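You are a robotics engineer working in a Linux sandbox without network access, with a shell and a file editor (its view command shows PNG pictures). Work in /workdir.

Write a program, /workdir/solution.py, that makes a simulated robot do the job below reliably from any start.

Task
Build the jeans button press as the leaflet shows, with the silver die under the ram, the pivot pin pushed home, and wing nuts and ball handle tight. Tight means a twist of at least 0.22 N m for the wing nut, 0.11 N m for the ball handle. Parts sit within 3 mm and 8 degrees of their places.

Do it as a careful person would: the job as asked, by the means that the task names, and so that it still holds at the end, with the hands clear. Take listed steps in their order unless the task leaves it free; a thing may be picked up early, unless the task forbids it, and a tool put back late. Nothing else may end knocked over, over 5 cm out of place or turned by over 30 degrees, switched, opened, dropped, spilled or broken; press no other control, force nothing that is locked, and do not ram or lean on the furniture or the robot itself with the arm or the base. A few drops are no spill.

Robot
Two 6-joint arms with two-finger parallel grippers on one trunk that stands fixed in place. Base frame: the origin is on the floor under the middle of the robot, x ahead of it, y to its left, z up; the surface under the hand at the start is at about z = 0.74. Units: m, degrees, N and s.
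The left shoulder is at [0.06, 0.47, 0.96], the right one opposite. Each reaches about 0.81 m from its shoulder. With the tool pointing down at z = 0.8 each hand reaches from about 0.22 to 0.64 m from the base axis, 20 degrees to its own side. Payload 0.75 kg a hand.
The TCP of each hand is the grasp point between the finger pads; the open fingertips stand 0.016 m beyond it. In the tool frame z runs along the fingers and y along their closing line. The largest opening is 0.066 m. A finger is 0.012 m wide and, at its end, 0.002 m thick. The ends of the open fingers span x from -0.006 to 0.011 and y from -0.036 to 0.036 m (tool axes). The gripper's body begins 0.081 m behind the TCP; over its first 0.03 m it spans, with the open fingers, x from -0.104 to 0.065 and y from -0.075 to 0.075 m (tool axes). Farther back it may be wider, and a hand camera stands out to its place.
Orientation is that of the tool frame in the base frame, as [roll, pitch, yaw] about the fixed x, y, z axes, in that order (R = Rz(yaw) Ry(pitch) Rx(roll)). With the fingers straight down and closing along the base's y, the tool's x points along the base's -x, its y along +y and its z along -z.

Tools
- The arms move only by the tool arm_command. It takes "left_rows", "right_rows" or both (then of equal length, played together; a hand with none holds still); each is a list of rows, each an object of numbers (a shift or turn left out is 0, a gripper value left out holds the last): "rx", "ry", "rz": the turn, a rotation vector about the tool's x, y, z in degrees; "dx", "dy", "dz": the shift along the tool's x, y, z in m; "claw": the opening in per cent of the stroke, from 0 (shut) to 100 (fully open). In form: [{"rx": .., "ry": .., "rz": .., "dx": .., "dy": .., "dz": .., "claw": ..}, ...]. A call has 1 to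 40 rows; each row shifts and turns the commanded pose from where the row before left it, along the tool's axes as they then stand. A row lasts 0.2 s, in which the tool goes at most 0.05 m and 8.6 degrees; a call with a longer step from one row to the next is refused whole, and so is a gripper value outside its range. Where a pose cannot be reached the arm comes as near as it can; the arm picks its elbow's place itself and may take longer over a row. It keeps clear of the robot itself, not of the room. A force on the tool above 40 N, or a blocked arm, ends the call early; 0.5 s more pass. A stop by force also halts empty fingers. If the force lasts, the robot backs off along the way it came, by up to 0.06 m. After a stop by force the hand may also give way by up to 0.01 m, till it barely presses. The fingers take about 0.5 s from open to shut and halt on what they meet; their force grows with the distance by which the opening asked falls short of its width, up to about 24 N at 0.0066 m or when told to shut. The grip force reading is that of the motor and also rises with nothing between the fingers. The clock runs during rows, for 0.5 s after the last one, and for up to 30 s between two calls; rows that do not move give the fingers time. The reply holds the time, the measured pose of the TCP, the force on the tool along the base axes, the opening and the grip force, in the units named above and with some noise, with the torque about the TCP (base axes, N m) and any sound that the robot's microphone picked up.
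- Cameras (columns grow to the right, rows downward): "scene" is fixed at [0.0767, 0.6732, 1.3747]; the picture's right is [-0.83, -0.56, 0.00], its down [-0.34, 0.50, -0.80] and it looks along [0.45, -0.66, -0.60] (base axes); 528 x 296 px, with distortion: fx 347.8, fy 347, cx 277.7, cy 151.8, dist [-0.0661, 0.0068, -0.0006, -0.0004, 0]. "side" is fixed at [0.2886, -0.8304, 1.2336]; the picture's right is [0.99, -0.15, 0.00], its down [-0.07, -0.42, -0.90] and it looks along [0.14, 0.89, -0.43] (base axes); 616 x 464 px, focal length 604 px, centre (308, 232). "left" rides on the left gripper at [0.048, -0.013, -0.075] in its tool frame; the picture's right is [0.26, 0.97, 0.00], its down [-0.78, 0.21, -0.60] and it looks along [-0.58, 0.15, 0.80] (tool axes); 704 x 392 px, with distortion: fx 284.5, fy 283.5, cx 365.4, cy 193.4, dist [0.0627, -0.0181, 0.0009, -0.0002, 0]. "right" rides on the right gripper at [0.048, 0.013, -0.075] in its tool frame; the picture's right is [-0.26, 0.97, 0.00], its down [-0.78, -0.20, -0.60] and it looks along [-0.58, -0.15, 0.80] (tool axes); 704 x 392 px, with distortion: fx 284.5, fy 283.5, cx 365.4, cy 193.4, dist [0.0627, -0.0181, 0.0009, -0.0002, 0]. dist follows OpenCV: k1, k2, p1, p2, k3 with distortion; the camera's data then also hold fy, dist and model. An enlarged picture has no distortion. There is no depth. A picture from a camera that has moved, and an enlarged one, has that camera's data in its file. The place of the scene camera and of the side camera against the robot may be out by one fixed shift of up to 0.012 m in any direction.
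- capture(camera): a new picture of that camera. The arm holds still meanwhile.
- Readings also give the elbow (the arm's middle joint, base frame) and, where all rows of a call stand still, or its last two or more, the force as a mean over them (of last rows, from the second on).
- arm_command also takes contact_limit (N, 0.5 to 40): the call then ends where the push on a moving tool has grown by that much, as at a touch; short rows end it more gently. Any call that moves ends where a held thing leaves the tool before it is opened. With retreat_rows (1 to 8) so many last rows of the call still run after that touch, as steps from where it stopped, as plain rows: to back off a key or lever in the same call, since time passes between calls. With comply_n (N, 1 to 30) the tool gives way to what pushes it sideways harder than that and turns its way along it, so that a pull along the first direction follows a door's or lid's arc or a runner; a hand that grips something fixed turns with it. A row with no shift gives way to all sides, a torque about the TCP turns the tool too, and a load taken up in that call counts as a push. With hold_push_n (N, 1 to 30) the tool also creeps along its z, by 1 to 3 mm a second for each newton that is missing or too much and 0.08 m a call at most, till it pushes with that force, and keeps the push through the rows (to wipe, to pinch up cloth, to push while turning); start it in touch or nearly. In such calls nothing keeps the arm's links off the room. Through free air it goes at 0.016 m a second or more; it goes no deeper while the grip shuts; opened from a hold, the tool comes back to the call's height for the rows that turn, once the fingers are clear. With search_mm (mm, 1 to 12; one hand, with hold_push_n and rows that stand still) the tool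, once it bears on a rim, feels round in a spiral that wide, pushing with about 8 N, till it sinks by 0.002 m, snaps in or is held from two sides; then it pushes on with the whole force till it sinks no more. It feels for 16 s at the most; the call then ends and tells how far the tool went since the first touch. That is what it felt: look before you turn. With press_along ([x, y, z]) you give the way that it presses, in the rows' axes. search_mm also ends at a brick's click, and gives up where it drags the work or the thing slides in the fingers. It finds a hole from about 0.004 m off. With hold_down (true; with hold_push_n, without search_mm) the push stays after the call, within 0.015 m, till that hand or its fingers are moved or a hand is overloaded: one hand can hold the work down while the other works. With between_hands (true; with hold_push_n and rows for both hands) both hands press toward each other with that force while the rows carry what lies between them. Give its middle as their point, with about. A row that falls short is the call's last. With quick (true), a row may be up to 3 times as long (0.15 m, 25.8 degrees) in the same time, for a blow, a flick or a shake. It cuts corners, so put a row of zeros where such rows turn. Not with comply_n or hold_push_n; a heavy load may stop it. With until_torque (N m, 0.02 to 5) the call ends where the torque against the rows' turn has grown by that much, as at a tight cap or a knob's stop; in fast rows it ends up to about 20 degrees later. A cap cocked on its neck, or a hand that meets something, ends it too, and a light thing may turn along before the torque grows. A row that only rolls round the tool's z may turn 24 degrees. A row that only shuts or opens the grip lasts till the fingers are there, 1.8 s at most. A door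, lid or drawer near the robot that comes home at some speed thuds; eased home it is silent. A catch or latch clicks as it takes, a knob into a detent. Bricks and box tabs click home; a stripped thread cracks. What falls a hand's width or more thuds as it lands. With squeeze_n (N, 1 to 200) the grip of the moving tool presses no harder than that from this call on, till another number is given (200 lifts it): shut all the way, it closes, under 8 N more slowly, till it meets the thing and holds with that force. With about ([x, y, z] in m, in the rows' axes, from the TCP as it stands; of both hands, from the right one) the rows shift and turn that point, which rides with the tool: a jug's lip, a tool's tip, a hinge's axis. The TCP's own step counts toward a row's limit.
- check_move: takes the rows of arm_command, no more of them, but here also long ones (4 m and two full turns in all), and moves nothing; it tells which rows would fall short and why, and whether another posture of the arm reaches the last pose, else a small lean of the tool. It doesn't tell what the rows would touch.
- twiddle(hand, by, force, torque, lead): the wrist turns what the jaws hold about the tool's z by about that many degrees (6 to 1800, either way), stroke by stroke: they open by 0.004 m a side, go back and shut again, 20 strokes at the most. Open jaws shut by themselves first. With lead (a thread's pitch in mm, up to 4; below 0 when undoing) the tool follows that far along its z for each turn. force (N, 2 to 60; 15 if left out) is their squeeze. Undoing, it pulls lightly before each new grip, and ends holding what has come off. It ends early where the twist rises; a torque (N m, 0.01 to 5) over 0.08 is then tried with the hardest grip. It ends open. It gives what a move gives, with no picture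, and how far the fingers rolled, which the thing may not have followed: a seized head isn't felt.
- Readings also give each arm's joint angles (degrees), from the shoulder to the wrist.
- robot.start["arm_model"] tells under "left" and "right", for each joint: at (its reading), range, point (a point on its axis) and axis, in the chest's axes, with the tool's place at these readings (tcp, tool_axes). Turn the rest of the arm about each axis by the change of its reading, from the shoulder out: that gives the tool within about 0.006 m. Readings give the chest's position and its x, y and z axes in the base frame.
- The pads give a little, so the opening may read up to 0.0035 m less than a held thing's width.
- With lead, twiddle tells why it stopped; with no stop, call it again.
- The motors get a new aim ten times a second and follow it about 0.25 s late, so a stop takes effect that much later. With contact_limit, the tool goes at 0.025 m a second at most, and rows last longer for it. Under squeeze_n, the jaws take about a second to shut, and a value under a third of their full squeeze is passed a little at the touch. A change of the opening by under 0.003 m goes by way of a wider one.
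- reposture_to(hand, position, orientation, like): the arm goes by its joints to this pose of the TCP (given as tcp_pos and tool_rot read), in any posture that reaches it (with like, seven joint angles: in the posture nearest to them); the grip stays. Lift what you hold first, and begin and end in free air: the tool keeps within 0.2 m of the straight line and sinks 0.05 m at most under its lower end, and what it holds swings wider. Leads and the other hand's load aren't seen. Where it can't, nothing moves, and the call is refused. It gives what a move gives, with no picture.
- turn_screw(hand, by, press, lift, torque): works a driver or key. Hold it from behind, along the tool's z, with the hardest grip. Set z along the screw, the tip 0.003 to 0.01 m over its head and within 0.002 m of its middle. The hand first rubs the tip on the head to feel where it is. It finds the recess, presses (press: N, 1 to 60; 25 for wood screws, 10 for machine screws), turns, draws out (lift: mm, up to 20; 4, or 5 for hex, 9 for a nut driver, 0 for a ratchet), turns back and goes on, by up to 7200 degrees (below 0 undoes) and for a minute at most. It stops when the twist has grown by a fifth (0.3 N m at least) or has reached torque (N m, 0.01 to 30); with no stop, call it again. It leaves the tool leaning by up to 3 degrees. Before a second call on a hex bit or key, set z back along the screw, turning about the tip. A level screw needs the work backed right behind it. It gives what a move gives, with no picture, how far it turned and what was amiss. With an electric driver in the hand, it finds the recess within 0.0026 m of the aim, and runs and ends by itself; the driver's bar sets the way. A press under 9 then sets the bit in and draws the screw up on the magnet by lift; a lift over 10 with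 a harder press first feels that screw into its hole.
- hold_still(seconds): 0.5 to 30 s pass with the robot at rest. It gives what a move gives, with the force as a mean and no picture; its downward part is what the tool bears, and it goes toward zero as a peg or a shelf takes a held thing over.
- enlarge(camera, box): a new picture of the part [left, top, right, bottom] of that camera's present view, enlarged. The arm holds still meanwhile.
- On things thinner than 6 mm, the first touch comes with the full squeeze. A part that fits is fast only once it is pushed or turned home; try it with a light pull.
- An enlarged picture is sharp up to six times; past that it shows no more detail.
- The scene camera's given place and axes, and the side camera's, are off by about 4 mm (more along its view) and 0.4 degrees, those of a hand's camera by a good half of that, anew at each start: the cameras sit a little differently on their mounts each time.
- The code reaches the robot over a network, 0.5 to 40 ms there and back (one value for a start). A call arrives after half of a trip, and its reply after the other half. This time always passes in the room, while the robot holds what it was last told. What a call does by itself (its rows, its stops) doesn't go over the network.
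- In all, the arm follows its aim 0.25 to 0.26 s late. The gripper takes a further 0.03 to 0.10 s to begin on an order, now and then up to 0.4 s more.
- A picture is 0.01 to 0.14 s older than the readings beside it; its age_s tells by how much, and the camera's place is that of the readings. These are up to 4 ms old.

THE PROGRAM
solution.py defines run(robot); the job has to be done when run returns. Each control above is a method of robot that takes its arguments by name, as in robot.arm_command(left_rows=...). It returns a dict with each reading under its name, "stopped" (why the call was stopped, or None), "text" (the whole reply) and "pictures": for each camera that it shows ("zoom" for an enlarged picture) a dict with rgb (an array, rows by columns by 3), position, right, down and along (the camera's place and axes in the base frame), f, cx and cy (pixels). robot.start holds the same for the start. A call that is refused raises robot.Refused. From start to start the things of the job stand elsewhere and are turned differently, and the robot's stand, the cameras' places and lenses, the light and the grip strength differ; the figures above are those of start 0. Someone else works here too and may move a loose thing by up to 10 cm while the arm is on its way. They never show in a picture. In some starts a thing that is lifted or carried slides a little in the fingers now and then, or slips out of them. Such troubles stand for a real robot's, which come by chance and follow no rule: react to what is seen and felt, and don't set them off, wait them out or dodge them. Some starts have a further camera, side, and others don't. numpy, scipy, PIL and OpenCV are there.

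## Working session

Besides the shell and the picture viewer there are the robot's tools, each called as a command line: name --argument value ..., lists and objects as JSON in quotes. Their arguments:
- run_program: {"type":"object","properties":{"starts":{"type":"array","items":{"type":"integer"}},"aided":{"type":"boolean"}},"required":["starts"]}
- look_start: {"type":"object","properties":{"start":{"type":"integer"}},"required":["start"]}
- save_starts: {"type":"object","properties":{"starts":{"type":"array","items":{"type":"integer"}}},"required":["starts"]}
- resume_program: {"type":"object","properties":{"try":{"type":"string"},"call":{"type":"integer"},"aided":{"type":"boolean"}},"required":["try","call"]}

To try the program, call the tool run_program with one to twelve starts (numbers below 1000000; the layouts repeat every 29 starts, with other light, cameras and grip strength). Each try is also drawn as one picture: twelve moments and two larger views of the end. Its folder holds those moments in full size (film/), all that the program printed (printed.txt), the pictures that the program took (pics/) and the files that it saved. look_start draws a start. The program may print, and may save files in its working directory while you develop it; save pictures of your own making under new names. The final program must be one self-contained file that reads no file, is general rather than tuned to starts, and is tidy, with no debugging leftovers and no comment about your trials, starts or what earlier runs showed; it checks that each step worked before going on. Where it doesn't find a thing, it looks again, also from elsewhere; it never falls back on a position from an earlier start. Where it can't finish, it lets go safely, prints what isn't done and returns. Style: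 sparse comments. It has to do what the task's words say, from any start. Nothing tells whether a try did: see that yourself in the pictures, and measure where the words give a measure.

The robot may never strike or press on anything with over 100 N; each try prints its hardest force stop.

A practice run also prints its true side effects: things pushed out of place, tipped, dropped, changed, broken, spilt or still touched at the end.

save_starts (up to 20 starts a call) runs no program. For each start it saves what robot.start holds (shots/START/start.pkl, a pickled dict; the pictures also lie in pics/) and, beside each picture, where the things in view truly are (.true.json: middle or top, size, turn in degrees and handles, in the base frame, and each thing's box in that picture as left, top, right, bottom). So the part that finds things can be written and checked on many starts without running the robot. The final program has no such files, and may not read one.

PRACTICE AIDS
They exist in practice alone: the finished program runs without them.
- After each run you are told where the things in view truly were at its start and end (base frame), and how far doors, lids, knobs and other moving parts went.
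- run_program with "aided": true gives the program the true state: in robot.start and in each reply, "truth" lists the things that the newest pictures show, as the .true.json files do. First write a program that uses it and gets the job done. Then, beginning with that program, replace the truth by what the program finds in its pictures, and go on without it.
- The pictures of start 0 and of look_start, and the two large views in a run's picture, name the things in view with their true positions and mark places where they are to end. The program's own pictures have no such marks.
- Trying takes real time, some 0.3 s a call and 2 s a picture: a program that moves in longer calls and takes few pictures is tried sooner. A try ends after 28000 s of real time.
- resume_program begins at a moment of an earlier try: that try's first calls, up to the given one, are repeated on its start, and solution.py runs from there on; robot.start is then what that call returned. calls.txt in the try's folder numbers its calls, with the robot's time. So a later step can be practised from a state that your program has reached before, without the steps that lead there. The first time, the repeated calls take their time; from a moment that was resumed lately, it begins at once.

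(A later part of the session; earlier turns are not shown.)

```bash
cd /workdir && ls && wc -l src/*.py exp/*.py
```

```text
an1.py
an2.py
an3.py
an4.py
an5.py
an6.py
c1.py
c2.py
c3.py
c4.py
exp
exp_old
j1.py
j2.py
j3.py
k1.py
k2.py
k3.py
k4.py
k5.py
lay.py
lg.py
m2.py
m3.py
m4.py
m5.py
m6.py
m7.py
meas.py
mk.sh
mont.py
ov.py
p1.py
p2.py
p3.py
pics
plot.py
runs
shots
solution.py
src
start0
tmp
tools.py
   310 src/arm.py
   159 src/cam.py
    89 src/devlog.py
    82 src/fit.py
   250 src/job.py
   128 src/kin.py
   201 src/plan.py
   161 src/scene.py
   145 src/shapes.py
    46 exp/aided.py
    44 exp/basic.py
    23 exp/e1.py
    23 exp/e10.py
    54 exp/e11.py
    11 exp/e12.py
    11 exp/e13.py
    30 exp/e14.py
    24 exp/e15.py
    24 exp/e16.py
     9 exp/e2.py
    38 exp/e3.py
    23 exp/e4.py
    34 exp/e5.py
    25 exp/e6.py
    12 exp/e7.py
    27 exp/e8.py
    26 exp/e9.py
  2009 total
```

```bash
cd /workdir && cat src/kin.py src/cam.py
```

```text
import functools
import itertools
import math

import numpy as np
import cv2
from scipy.spatial import ConvexHull
from scipy.spatial.transform import Rotation

UP = np.array([0.0, 0.0, 1.0])
DEG = math.pi / 180
BOARD_Z, TABLE_Z, GRID = 0.746, 0.740, 0.02
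STROKE = 0.066


def unit(v):
    v = np.asarray(v, float)
    return v / max(np.linalg.norm(v), 1e-12)


def rot(v):
    return cv2.Rodrigues(np.asarray(v, float))[0]


def rotvec(R):
    return Rotation.from_matrix(R).as_rotvec()


def rot_y(a):
    c, s = math.cos(a), math.sin(a)
    return np.array([[c, 0, s], [0, 1, 0], [-s, 0, c]])


def rot_z(a):
    c, s = math.cos(a), math.sin(a)
    return np.array([[c, -s, 0], [s, c, 0], [0, 0, 1]])


def pose(R=None, p=(0, 0, 0)):
    T = np.eye(4)
    if R is not None:
        T[:3, :3] = R
    T[:3, 3] = p
    return T


def inv(T):
    return pose(T[:3, :3].T, -T[:3, :3].T @ T[:3, 3])


def apply(T, P):
    return np.asarray(P, float) @ T[:3, :3].T + T[:3, 3]


def shifted(T, d):
    return pose(T[:3, :3], T[:3, 3] + np.asarray(d, float))


def at(T, x, y, z, R=None):
    return T @ pose(R, np.array([x, y, z]) / 1000)


def wrap(a):
    return (a + math.pi) % (2 * math.pi) - math.pi


def tool_axes(yaw, tilt, roll=0.0):
    """Fingers down, leaning by tilt so that they point toward yaw."""
    return rot_z(yaw) @ rot_y(math.pi - tilt) @ rot_z(roll)


def angle_between(A, B):
    return math.acos(max(-1.0, min(1.0, (np.sum(A[:3, :3] * B[:3, :3]) - 1) / 2)))


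def between(A, B, share):
    return pose(A[:3, :3] @ rot(rotvec(A[:3, :3].T @ B[:3, :3]) * share), A[:3, 3] + (B[:3, 3] - A[:3, 3]) * share)


def turned(T, centre, turn):
    R = rot(turn)
    return pose(R, centre - R @ centre) @ T


def matched(T, other):
    """T, spun about its own z to be as like the other pose as it can."""
    M = T[:3, :3].T @ other[:3, :3]
    return T @ pose(rot_z(math.atan2(M[1, 0] - M[0, 1], M[0, 0] + M[1, 1])))


class Chain:
    UPPER, FORE, HAND, CRANK = 0.3059, 0.300, 0.1997, 11.31 * DEG
    LOW = np.radians([-150, -95, 11.31, -172, -103, -173])
    HIGH = np.radians([150, 70, 170, 172, 124, 173])

    def __init__(self, shoulder):
        self.shoulder = np.asarray(shoulder, float)

    def frames(self, q):
        A = rot_z(q[0])
        elbow = self.shoulder + A @ rot_y(q[1] + self.CRANK)[:, 2] * self.UPPER
        F = A @ rot_y(q[1] + q[2])
        wrist = elbow + F[:, 2] * self.FORE
        G = F @ rot_z(q[3])
        R = G @ rot_y(q[4]) @ rot_z(q[5])
        axes = np.array([UP, A[:, 1], A[:, 1], F[:, 2], G[:, 1], R[:, 2]])
        points = np.array([self.shoulder, self.shoulder, elbow, wrist, wrist, wrist])
        return pose(R, wrist + R[:, 2] * self.HAND), axes, points

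    def fk(self, q):
        return self.frames(q)[0]

    def solve(self, T, near=None):
        """Elbow-up joint angles for one pose or many, and the wrist's distance from the shoulder."""
        w = T[..., :3, 3] - T[..., :3, 2] * self.HAND - self.shoulder
        stretch = np.linalg.norm(w, axis=-1)
        a, b, d = self.UPPER, self.FORE, np.clip(stretch, 0.1, 0.605)
        lean = np.arctan2(np.hypot(w[..., 0], w[..., 1]), w[..., 2])
        q0 = np.arctan2(w[..., 1], w[..., 0])
        q1 = lean - np.arccos((a * a + d * d - b * b) / (2 * a * d)) - self.CRANK
        q2 = np.pi - np.arccos((a * a + b * b - d * d) / (2 * a * b)) + self.CRANK
        c0, s0, c, s = (f(q)[..., None] for q in (q0, q1 + q2) for f in (np.cos, np.sin))
        out, side, up = c0 * T[..., 0, :3] + s0 * T[..., 1, :3], c0 * T[..., 1, :3] - s0 * T[..., 0, :3], T[..., 2, :3]
        under, along = c * out - s * up, s * out + c * up
        q3, q5 = np.arctan2(side[..., 2], under[..., 2]), np.arctan2(along[..., 1], -along[..., 0])
        q4 = np.arccos(np.clip(along[..., 2], -1, 1))
        flip = np.abs(q3 * 0.75 if near is None else wrap(q3 - near[3])) > np.pi / 2
        return np.stack([q0, q1, q2, wrap(q3 + np.pi * flip), q4 * (1 - 2 * flip), wrap(q5 + np.pi * flip)], -1), stretch


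class View:
    """A picture with its lens; T takes camera coordinates to the world."""

    def __init__(self, pic):
        self.rgb = np.asarray(pic['rgb'])
        self.h, self.w = self.rgb.shape[:2]
        self.f = np.array([pic['f'], pic.get('fy', pic['f'])], float)
        self.c = np.array([pic['cx'], pic['cy']], float) - 0.5
        self.dist = np.array(pic.get('dist', [0] * 5), float)
        u, _, vt = np.linalg.svd(np.column_stack([pic['right'], pic['down'], pic['along']]))
        self.told = pose(u @ vt, pic['position'])
        self.T = self.told.copy()
        self.blockers = []
        self._blurred = {}

    def blurred(self, sigma):
        sigma = round(2 ** (round(2 * math.log2(sigma)) / 2), 2)
        if sigma not in self._blurred:
            self._blurred[sigma] = cv2.GaussianBlur(self.rgb.astype(np.float32), (0, 0), sigma)
        return self._blurred[sigma]

    def _warp(self, n):
        k1, k2, p1, p2, k3 = self.dist
        x, y = n[..., 0], n[..., 1]
        r = np.minimum(x * x + y * y, 2.6)
        g = 1 + r * (k1 + r * (k2 + r * k3))
        return np.stack([x * g + 2 * p1 * x * y + p2 * (r + 2 * x * x),
                         y * g + p1 * (r + 2 * y * y) + 2 * p2 * x * y], -1)

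    def pixels(self, C):
        n = C[..., :2] / np.maximum(C[..., 2:], 1e-4)
        return (self._warp(n) if self.dist.any() else n) * self.f + self.c

    def project(self, P):
        return self.pixels((np.asarray(P, float) - self.T[:3, 3]) @ self.T[:3, :3])

    def normalised(self, px):
        d = (np.asarray(px, float) - self.c) / self.f
        n = d
        for _ in range(8 if self.dist.any() else 0):
            n = n + d - self._warp(n)
        return np.concatenate([n, np.ones_like(n[..., :1])], -1)

    def on_level(self, px, z):
        d = self.normalised(px) @ self.T[:3, :3].T
        return self.T[:3, 3] + d * ((z - self.T[2, 3]) / np.minimum(d[..., 2:], -1e-6))

    def inside(self, px, margin=0):
        return ((px[..., 0] >= margin) & (px[..., 0] <= self.w - 1 - margin)
                & (px[..., 1] >= margin) & (px[..., 1] <= self.h - 1 - margin))


def sample(img, px):
    px = np.asarray(px, np.float32)
    flat = px.reshape(-1, 2)
    pad = -len(flat) % 256
    flat = np.concatenate([flat, np.zeros((pad, 2), np.float32)]).reshape(-1, 256, 2)
    if not len(flat):
        return np.zeros(px.shape[:-1] + img.shape[2:], img.dtype)
    out = cv2.remap(img, flat, None, cv2.INTER_LINEAR, borderMode=cv2.BORDER_REPLICATE)
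    out = out.reshape((-1,) + img.shape[2:])
    return out[:len(out) - pad].reshape(px.shape[:-1] + img.shape[2:])


def grid_marks(view, sigma=1.0):
    """Points on thin pale lines over an even grey ground, and the lines' directions."""
    col = cv2.GaussianBlur(view.rgb.astype(np.float32), (0, 0), sigma)
    g = np.log(col.mean(2) + 8)
    xx, yy = cv2.Sobel(g, -1, 2, 0, ksize=3) / 4, cv2.Sobel(g, -1, 0, 2, ksize=3) / 4
    xy = cv2.Sobel(g, -1, 1, 1, ksize=3) / 4
    strength = np.hypot((xx - yy) / 2, xy) - (xx + yy) / 2
    a, b = cv2.GaussianBlur((yy - xx) / 2, (0, 0), 2), cv2.GaussianBlur(-xy, (0, 0), 2)
    v, u = np.nonzero((strength > 0.008) & (np.hypot(a, b) > 0.0018))
    angle = np.arctan2(b[v, u], a[v, u]) / 2
    n = np.column_stack([np.cos(angle), np.sin(angle)])
    p = np.column_stack([u, v]).astype(float)
    lo, mid, hi = sample(strength, p - n), strength[v, u], sample(strength, p + n)
    keep = (mid > lo) & (mid >= hi) & view.inside(p, 5)
    p, n = p[keep], n[keep]
    p = p + n * (0.5 * (lo - hi) / np.minimum(lo - 2 * mid + hi, -1e-9))[keep, None]
    one, two, top = sample(col, p - 3.5 * sigma * n), sample(col, p + 3.5 * sigma * n), sample(col, p)
    level = one.mean(1) + 5
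    keep = ((np.abs(one - two).max(1) < 0.1 * level) & (np.ptp(one, axis=1) < 0.42 * level)
            & (one[:, 0] < 1.17 * one[:, 2]) & (level > 35) & (level < 215) & (top.mean(1) < 1.6 * level))
    return p[keep], np.column_stack([-n[keep, 1], n[keep, 0]])


def level_by_grid(view, p, t, R):
    """Turns R till the marks' directions run along the world's x and y."""
    n = np.cross(view.normalised(p), view.normalised(p + t))
    n /= np.linalg.norm(n, axis=1, keepdims=True)
    for width in (0.2, 0.14, 0.1, 0.07, 0.05, 0.04, 0.03, 0.03):
        m = n @ R.T
        axis = (np.abs(m[:, 1]) < np.abs(m[:, 0])).astype(int)
        r = m[np.arange(len(m)), axis]
        J = np.cross(m, np.eye(3)[axis])
        w = 1 / (1 + (r / width) ** 2) ** 2
        R = rot(-np.linalg.solve((J.T * w) @ J + 0.5 * np.eye(3), J.T @ (w * r))) @ R
    return R, 1 - axis, np.abs(r) < 0.09


def grid_residuals(T, rays, across, focal):
    """Distance in pixels of each mark from the nearest grid line, and its change with the pose."""
    d = rays @ T[:3, :3].T
    hit = T[:3, 3] + d * ((BOARD_Z - T[2, 3]) / np.minimum(d[:, 2:], -1e-3))
    i = np.arange(len(d))
    line = np.round(hit[i, across] / GRID) * GRID
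    foot = hit.copy()
    foot[i, across] = line
    arm = foot - T[:3, 3]
    n = np.cross(arm, np.eye(3)[1 - across])
    n /= np.linalg.norm(n, axis=1, keepdims=True)
    dist = np.linalg.norm(arm, axis=1)
    e = d / np.linalg.norm(d, axis=1, keepdims=True)
    r = focal * np.sum(n * e, 1)
    J = focal * np.hstack([n / dist[:, None], np.cross(e, n)])
    spacing = focal * GRID * np.abs(n[i, across]) / dist
    return r, J, spacing


def nudge(T, x):
    return pose(rot(x[3:]) @ T[:3, :3], T[:3, 3] + x[:3])


def fit_grid(view, T, spread=0.1):
    """The camera's pose over the board's grid, up to whole squares, and its information matrix."""
    p, t = grid_marks(view)
    ray = view.normalised(p) @ T[:3, :3].T
    keep = ray[:, 2] < -0.35 * np.linalg.norm(ray, axis=1)
    p, t = p[keep], t[keep]
    if len(p) < 200:
        return None
    R, across, good = level_by_grid(view, p, t, T[:3, :3])
    rays, across = view.normalised(p[good]), across[good]
    if min(np.sum(across == 0), np.sum(across == 1)) < 60:
        return None
    d = rays @ R.T
    slope = d[:, :2] / -d[:, 2:]
    centre = np.median(slope, 0)
    weight = np.exp(-np.sum((slope - centre) ** 2, 1) / (2 * (0.07 / (T[2, 3] - BOARD_Z)) ** 2))
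    heights = (T[2, 3] - BOARD_Z) * np.exp(np.linspace(-spread, spread, 41))
    sums = [np.exp(2j * np.pi / GRID * np.outer(heights, slope[across == k, k])) @ weight[across == k] for k in (0, 1)]
    best = np.argmax(np.abs(sums[0]) + np.abs(sums[1]))
    place = np.array([-np.angle(sums[k][best]) * GRID / (2 * np.pi) for k in (0, 1)])
    T = pose(R, [*place, BOARD_Z + heights[best]])
    apart = np.linalg.norm(slope - centre, axis=1) * heights[best]
    for radius, width in ((0.06, 0.2), (0.08, 0.15), (0.12, 0.12), (0.18, 0.1), (0.3, 0.06), (0.5, 0.04), (0.5, 0.03)):
        r, J, spacing = grid_residuals(T, rays, across, view.f[0])
        scale = np.maximum(width * spacing, 0.4) if radius < 0.3 else np.clip(width * spacing, 0.4, 1.0)
        w = (spacing > 6) / (1 + (r / scale) ** 2) ** 2 / (1 + (apart / radius) ** 6)
        H = (J.T * w) @ J
        T = nudge(T, -np.linalg.solve(H + np.diag([1e3] * 3 + [3e3] * 3), J.T @ (w * r)))
    r, J, spacing = grid_residuals(T, rays, across, view.f[0])
    near = (np.abs(r) < 0.8) & (spacing > 6)
    if min(np.sum(near & (across == k)) for k in (0, 1)) < 60 or near.sum() < 0.55 * np.sum(spacing > 6):
        return None
    return T, H
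```

```bash
cd /workdir && cat src/shapes.py src/fit.py
```

```text
class Solid:
    """A convex body, given by its corners in mm."""

    def __init__(self, corners):
        P = self.corners = np.asarray(corners, float) / 1000
        hull = ConvexHull(P)
        eq = hull.equations
        self.planes = eq[np.unique(np.round(eq * [1, 1, 1, 100], 3), axis=0, return_index=True)[1]]
        face, k = np.nonzero(hull.neighbors > np.arange(len(eq))[:, None])
        edges = np.stack([P[hull.simplices[face, (k + 1) % 3]], P[hull.simplices[face, (k + 2) % 3]],
                          eq[face, :3], eq[hull.neighbors[face, k], :3]], 1)
        self.edges = edges[np.sum(edges[:, 2] * edges[:, 3], 1) < 0.99999]
        self.triangles = P[hull.simplices]


def box(x0, x1, y0, y1, z0, z1):
    return Solid([(x, y, z) for x in (x0, x1) for y in (y0, y1) for z in (z0, z1)])


def slab(outline, y0, y1):
    return Solid([(x, y, z) for x, z in outline for y in (y0, y1)])


def lathe(profile, x=0, y=0, sides=24):
    turn = np.arange(sides) * 2 * np.pi / sides
    return Solid([(x + r * math.cos(a), y + r * math.sin(a), z) for r, z in profile for a in turn])


def ring(centre, diameter, normal=UP):
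    """The rim of a hole or a mark on a flat face, as edges."""
    normal = unit(normal)
    u = unit(np.cross(normal, [0.9, 0.1, 0.3]))
    turn = np.linspace(0, 2 * np.pi, 25)[:, None]
    P = (centre + diameter / 2 * (np.cos(turn) * u + np.sin(turn) * np.cross(normal, u))) / 1000
    return np.stack([P[:-1], P[1:], np.tile(normal, (24, 1)), np.tile(normal, (24, 1))], 1)


class Shape:
    """Convex bodies joined to one thing."""

    def __init__(self, solids, rings=()):
        self.solids = solids
        self.planes = np.vstack([s.planes for s in solids])
        self.firsts = np.cumsum([0] + [len(s.planes) for s in solids[:-1]])
        self.edges = np.vstack([s.edges for s in solids] + list(rings))
        bend = np.sum(self.edges[:, 2] * self.edges[:, 3], 1)
        self.sharp = (bend < 0.8) | (bend > 0.999999)
        self.corners = np.vstack([s.corners for s in solids])
        self.middle = (self.corners.min(0) + self.corners.max(0)) / 2
        self.radius = np.linalg.norm(self.corners - self.middle, axis=1).max()
        self._skin = None

    def gap(self, P):
        """How far points lie outside, at least."""
        return np.maximum.reduceat(P @ self.planes[:, :3].T + self.planes[:, 3], self.firsts, axis=1).min(1)

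    def hides(self, P, eye, grow=-0.0002):
        start = P @ self.planes[:, :3].T + self.planes[:, 3] - grow
        fall = start - (self.planes[:, :3] @ eye + self.planes[:, 3] - grow)
        t = start / np.where(np.abs(fall) < 1e-12, 1e-12, fall)
        enter = np.maximum.reduceat(np.where(fall > -1e-12, t, 0), self.firsts, axis=1)
        leave = np.minimum.reduceat(np.where(fall > -1e-12, 1, t), self.firsts, axis=1)
        return (np.maximum(enter, 0) < np.minimum(leave, 1)).any(1)

    def outline(self, eye, count):
        """Points on the edges seen from eye, and the edges' directions."""
        E = self.edges
        front = np.einsum('ijk,ik->ij', E[:, 2:], eye - E[:, 0]) > 0
        E = E[(front[:, 0] != front[:, 1]) | (front[:, 0] & self.sharp)]
        along = E[:, 1] - E[:, 0]
        length = np.linalg.norm(np.cross(along, unit(eye - self.middle)), axis=1) + 1e-9
        ends = np.cumsum(length)
        at = (np.arange(count) + 0.5) * ends[-1] / count
        k = np.searchsorted(ends, at)
        P = E[k, 1] - along[k] * ((ends[k] - at) / length[k])[:, None]
        seen = ~self.hides(P, eye)
        return P[seen], (along[k] / np.linalg.norm(along[k], axis=1, keepdims=True))[seen]

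    @property
    def skin(self):
        if self._skin is None:
            step = 0.003 if self.radius < 0.06 else 0.005
            points = [self.corners]
            for tri in np.vstack([s.triangles for s in self.solids]):
                n = int(np.linalg.norm(tri - np.roll(tri, 1, 0), axis=1).max() / step) + 1
                i, j = np.triu_indices(n + 1)
                points.append(np.column_stack([i, j - i, n - j]) / n @ tri)
            points = np.vstack(points)
            self._skin = points[np.unique(np.round(points / step), axis=0, return_index=True)[1]]
        return self._skin


def die(radius, recess):
    return Shape([lathe([(3, 0), (3.8, 0.8), (3.8, 9.4)], sides=12), lathe([(radius, 9.4), (radius, 25.4)])],
                 [ring((0, 0, 25.4), recess)] if recess else [])


WING = [(6, 0.5), (7, 0.5), (16.8, 7.7), (16.8, 17.1), (10.9, 17.1), (6, 9)]
GLOBE = [(15.7 * math.cos(a), 20.6 + 15.7 * math.sin(a)) for a in np.linspace(-0.96, 1.17, 9)]
SHAPES = {
    'base': Shape([box(-124.8, 124.8, -54.8, 54.8, 0, 20), lathe([(3, 20), (3, 26), (2, 27)], 62, 13, 12)]
                  + [lathe([(3, 20), (3, 38), (2, 39)], x, 13, 12) for x in (-80, 90)],
                  [ring((x, -35, 20), d) for x, d in ((-45, 8.6), (15, 8.6), (-27, 7.9), (33, 7.9))]),
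    'frame': Shape([box(-99.9, 99.9, -24, 24, 0, 9.9), box(14.3, 41.7, -13, 13, 9.9, 146),
                    box(14.3, 41.7, 6.6, 13.4, 146, 170), box(14.3, 41.7, -13.4, -6.6, 146, 170),
                    slab([(0.5, 9.9), (14.3, 9.9), (14.3, 38.5)], -6, 6),
                    slab([(-17, 86), (14.3, 69), (14.3, 111), (-17, 106.7)], -9.5, 9.5), lathe([(16, 76.3), (16, 115)], -30.2)],
                   [ring((x, 0, 9.9), d) for x, d in ((-85, 7), (85, 7), (57, 7), (-30, 8.4))] + [ring((-30.2, 0, 115), 22.8)]
                   + [ring((28, 13.4 * s, 158.2), 6.5, (0, s, 0)) for s in (-1, 1)]),
    'washer': Shape([lathe([(9, 0), (9, 2)])], [ring((0, 0, 2), 7.4), ring((0, 0, 0), 7.4, -UP)]),
    'wing nut': Shape([lathe([(7, 0), (7, 8.9)]), slab(WING, -1.3, 1.3), slab([(-x, z) for x, z in WING], -1.3, 1.3)],
                      [ring((0, 0, 8.9), 6.8), ring((0, 0, 0), 6.8, -UP)]),
    'silver die': die(11, 0),
    'brass die': die(9, 8),
    'black die': die(9, 12),
    'spring': Shape([lathe([(9.2, 0.3), (9.2, 25.3)])], [ring((0, 0, 24.5), 14), ring((0, 0, 1), 14, -UP)]),
    'ram': Shape([lathe([(5, 0), (6, 1), (6, 74)], sides=16), lathe([(11, 74), (11, 85), (10, 86)])]),
    'lever': Shape([slab([(-82, 0), (-82, 7.7), (-62, 7.7), (-62, 0)], -5.8, 5.8),
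                    slab([(-62, 0), (-62, 7.7), (18, 19.8), (82, 19.8), (82, 0)], -5.8, 5.8),
                    lathe([(3, 7.7), (3, 15), (2, 16)], -72, 0, 12)], [ring((68.2, 5.8 * s, 10), 6.5, (0, s, 0)) for s in (-1, 1)]),
    'pin': Shape([lathe([(1.7, 0), (2.9, 2), (2.9, 31)], sides=12), lathe([(9.2, 31), (9.2, 49), (8.2, 50)], sides=6)]),
    'ball': Shape([lathe([(9, 0), (9, 8)]), lathe(GLOBE)], [ring((0, 0, 0), 7, -UP)]),
    'board': Shape([box(-210, 210, -340, 340, -6, 0)]),
    'holders': Shape([box(-164, -156, 30, 110, 0, 8), box(-105, 55, 250, 290, 0, 14), box(93, 127, 183, 217, 0, 30)],
                     [ring((x, 270, 14), 8.6) for x in (-80, -25, 30)] + [ring((110, 200, 30), 13)]),
}


@functools.lru_cache(None)
def fingers(opening):
    """Both fingers in the tool's frame, so many mm apart."""
    blade = [(x, y, 16.5) for x in (-2, 8.5) for y in (0, 2)] + [(x, y, -45) for x in (-17, 23) for y in (3, 24)]
    root = [(x, y, z) for x, z in ((23, -45), (32, -52), (32, -58), (24, -82), (-20, -82), (-22, -58), (-17, -45)) for y in (3, 25)]
    return Shape([Solid([(x, side * (opening / 2 + y), z) for x, y, z in part]) for part in (blade, root) for side in (1, -1)])


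@functools.lru_cache(None)
def palm(lens_side):
    """The gripper's body, wrist and cameras."""
    return Shape([
        box(-24, 26, -75, 75, -112, -81), box(-38, 30, -30, 30, -150, -112), box(-38, 38, -32, 32, -240, -150),
        slab([(26, -86), (44, -76), (55, -72), (66, -84), (55, -99), (26, -96)], 13 * lens_side - 13, 13 * lens_side + 13),
        slab([(-38, -118), (-58, -116), (-94, -99), (-110, -126), (-72, -148), (-38, -142)], -32, 32)])


def edge_points(view, shape, T, blockers, count):
    """The shape's visible edges: points in the world, their pixels, and unit normals in the picture."""
    eye = view.T[:3, 3]
    P, along = shape.outline(apply(inv(T), eye), count)
    P, along = apply(T, P), along @ T[:3, :3].T
    px = view.project(P)
    keep = view.inside(px, 3) & ((P - eye) @ view.T[:3, 2] > 0.02)
    for other, place, grow in list(blockers) + view.blockers:
        if keep.any():
            back = inv(place)
            keep[keep] = ~other.hides(apply(back, P[keep]), apply(back, eye), grow)
    P, px = P[keep], px[keep]
    d = view.project(P + along[keep] * 1e-4) - px
    return P, px, d[:, ::-1] * [1, -1] / (np.linalg.norm(d, axis=1, keepdims=True) + 1e-9)


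def edges_near(view, px, normal, reach, most=4):
    """Offsets along each normal at which the picture has an edge, and how clear these edges are."""
    coarse = max(1.0, reach / 14)
    step = 0.7 * coarse
    offsets = np.arange(-int(reach / step) - 2, int(reach / step) + 3) * step
    line = px[:, None] + offsets[:, None] * normal[:, None]
    side = (normal[:, ::-1] * [1, -1])[:, None] * 1.6 * coarse
    img = view.blurred(0.7 * coarse)
    one, two, three = (sample(img, line + k * side) for k in (-1, 0, 1))
    mean = (one + two + three) / 3
    level = np.sqrt(mean[:, 1:-1].mean(2) / 120 + 0.15)
    across = np.linalg.norm(mean[:, 2:] - mean[:, :-2], axis=2) / level
    slant = np.linalg.norm(one - three, axis=2)[:, 1:-1] * (step / 1.6 / coarse) / level
    lo, mid, hi = across[:, :-2], across[:, 1:-1], across[:, 2:]
    clear = mid ** 2 / (mid ** 2 + 12 ** 2 + 12 * slant[:, 1:-1] ** 2) * ((mid > lo) & (mid >= hi))
    where = offsets[2:-2] + step * np.clip(0.5 * (lo - hi) / np.minimum(lo - 2 * mid + hi, -1e-6), -0.5, 0.5)
    clear = clear * view.inside(line[:, 2:-2], 1) * (0.5 + 0.5 * mid / (mid.max(1, keepdims=True) + 1e-6))
    best = np.argsort(-clear, axis=1)[:, :most]
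    return np.take_along_axis(where, best, 1), np.take_along_axis(clear, best, 1)


def leeway(shift, turn, axes=np.eye(3)):
    """Information matrix of a pose known to so many mm and degrees along the given axes."""
    B = np.kron(np.eye(2), axes)
    return B @ np.diag(1 / np.r_[np.broadcast_to(shift, 3) * 1e-3, np.radians(np.broadcast_to(turn, 3))] ** 2) @ B.T


def fit_shape(views, shape, T, prior, reach=0.004, blockers=(), count=260, pivot=None, expected=None):
    """Moves T till the shape's edges lie on those in the pictures.

    Returns the pose, the share of the edges that were found, and how many were in view.
    """
    pivot = shape.middle if pivot is None else np.asarray(pivot, float)
    expected = T if expected is None else expected
    share, total = 0.0, 0
    for span in (reach, reach * 0.6, max(reach * 0.25, 0.0006), 0.0005):
        centre = apply(T, pivot)
        rows = []
        for view in views:
            P, px, normal = edge_points(view, shape, T, blockers, count)
            if len(P) < 4:
                continue
            slope = np.column_stack([np.sum((view.project(P + e * 1e-5) - px) * normal, 1) for e in np.eye(3)]) * 1e5
            width = max(span * view.f[0] / np.linalg.norm(centre - view.T[:3, 3]), 2.0)
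            rows.append((np.hstack([slope, np.cross(P - centre, slope)]), *edges_near(view, px, normal, width * 1.3),
                         np.full(len(P), width), np.full(len(P), max(0.7, 0.00015 * np.linalg.norm(slope, axis=1).mean()))))
        if not rows:
            return T, 0.0, 0
        J, where, clear, width, floor = (np.concatenate(column) for column in zip(*rows))
        off = np.r_[centre - apply(expected, pivot), rotvec(T[:3, :3] @ expected[:3, :3].T)]
        x = np.zeros(6)
        for part in (0.6, 0.5, 0.4, 0.3, 0.25, 0.2):
            sigma = np.maximum(width * part, floor)
            miss = where - (J @ x)[:, None]
            like = clear * np.exp(-0.5 * (miss / sigma[:, None]) ** 2)
            like /= like.sum(1, keepdims=True) + 0.15
            w = like.sum(1) / (2.5 * floor * np.sqrt(sigma / floor)) ** 2
            pull = np.sum(like * miss, 1) / (like.sum(1) + 1e-9)
            x += np.linalg.solve((J.T * w) @ J + prior, J.T @ (w * pull) - prior @ (off + x))
        R = rot(x[3:])
        T = pose(R, centre + x[:3] - R @ centre) @ T
        miss = (where - (J @ x)[:, None]) / (1.6 * floor[:, None])
        share, total = float(np.mean(np.max(np.minimum(clear * 1.6, 1) * np.exp(-0.5 * miss ** 2), 1))), len(J)
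    return T, share, total
```

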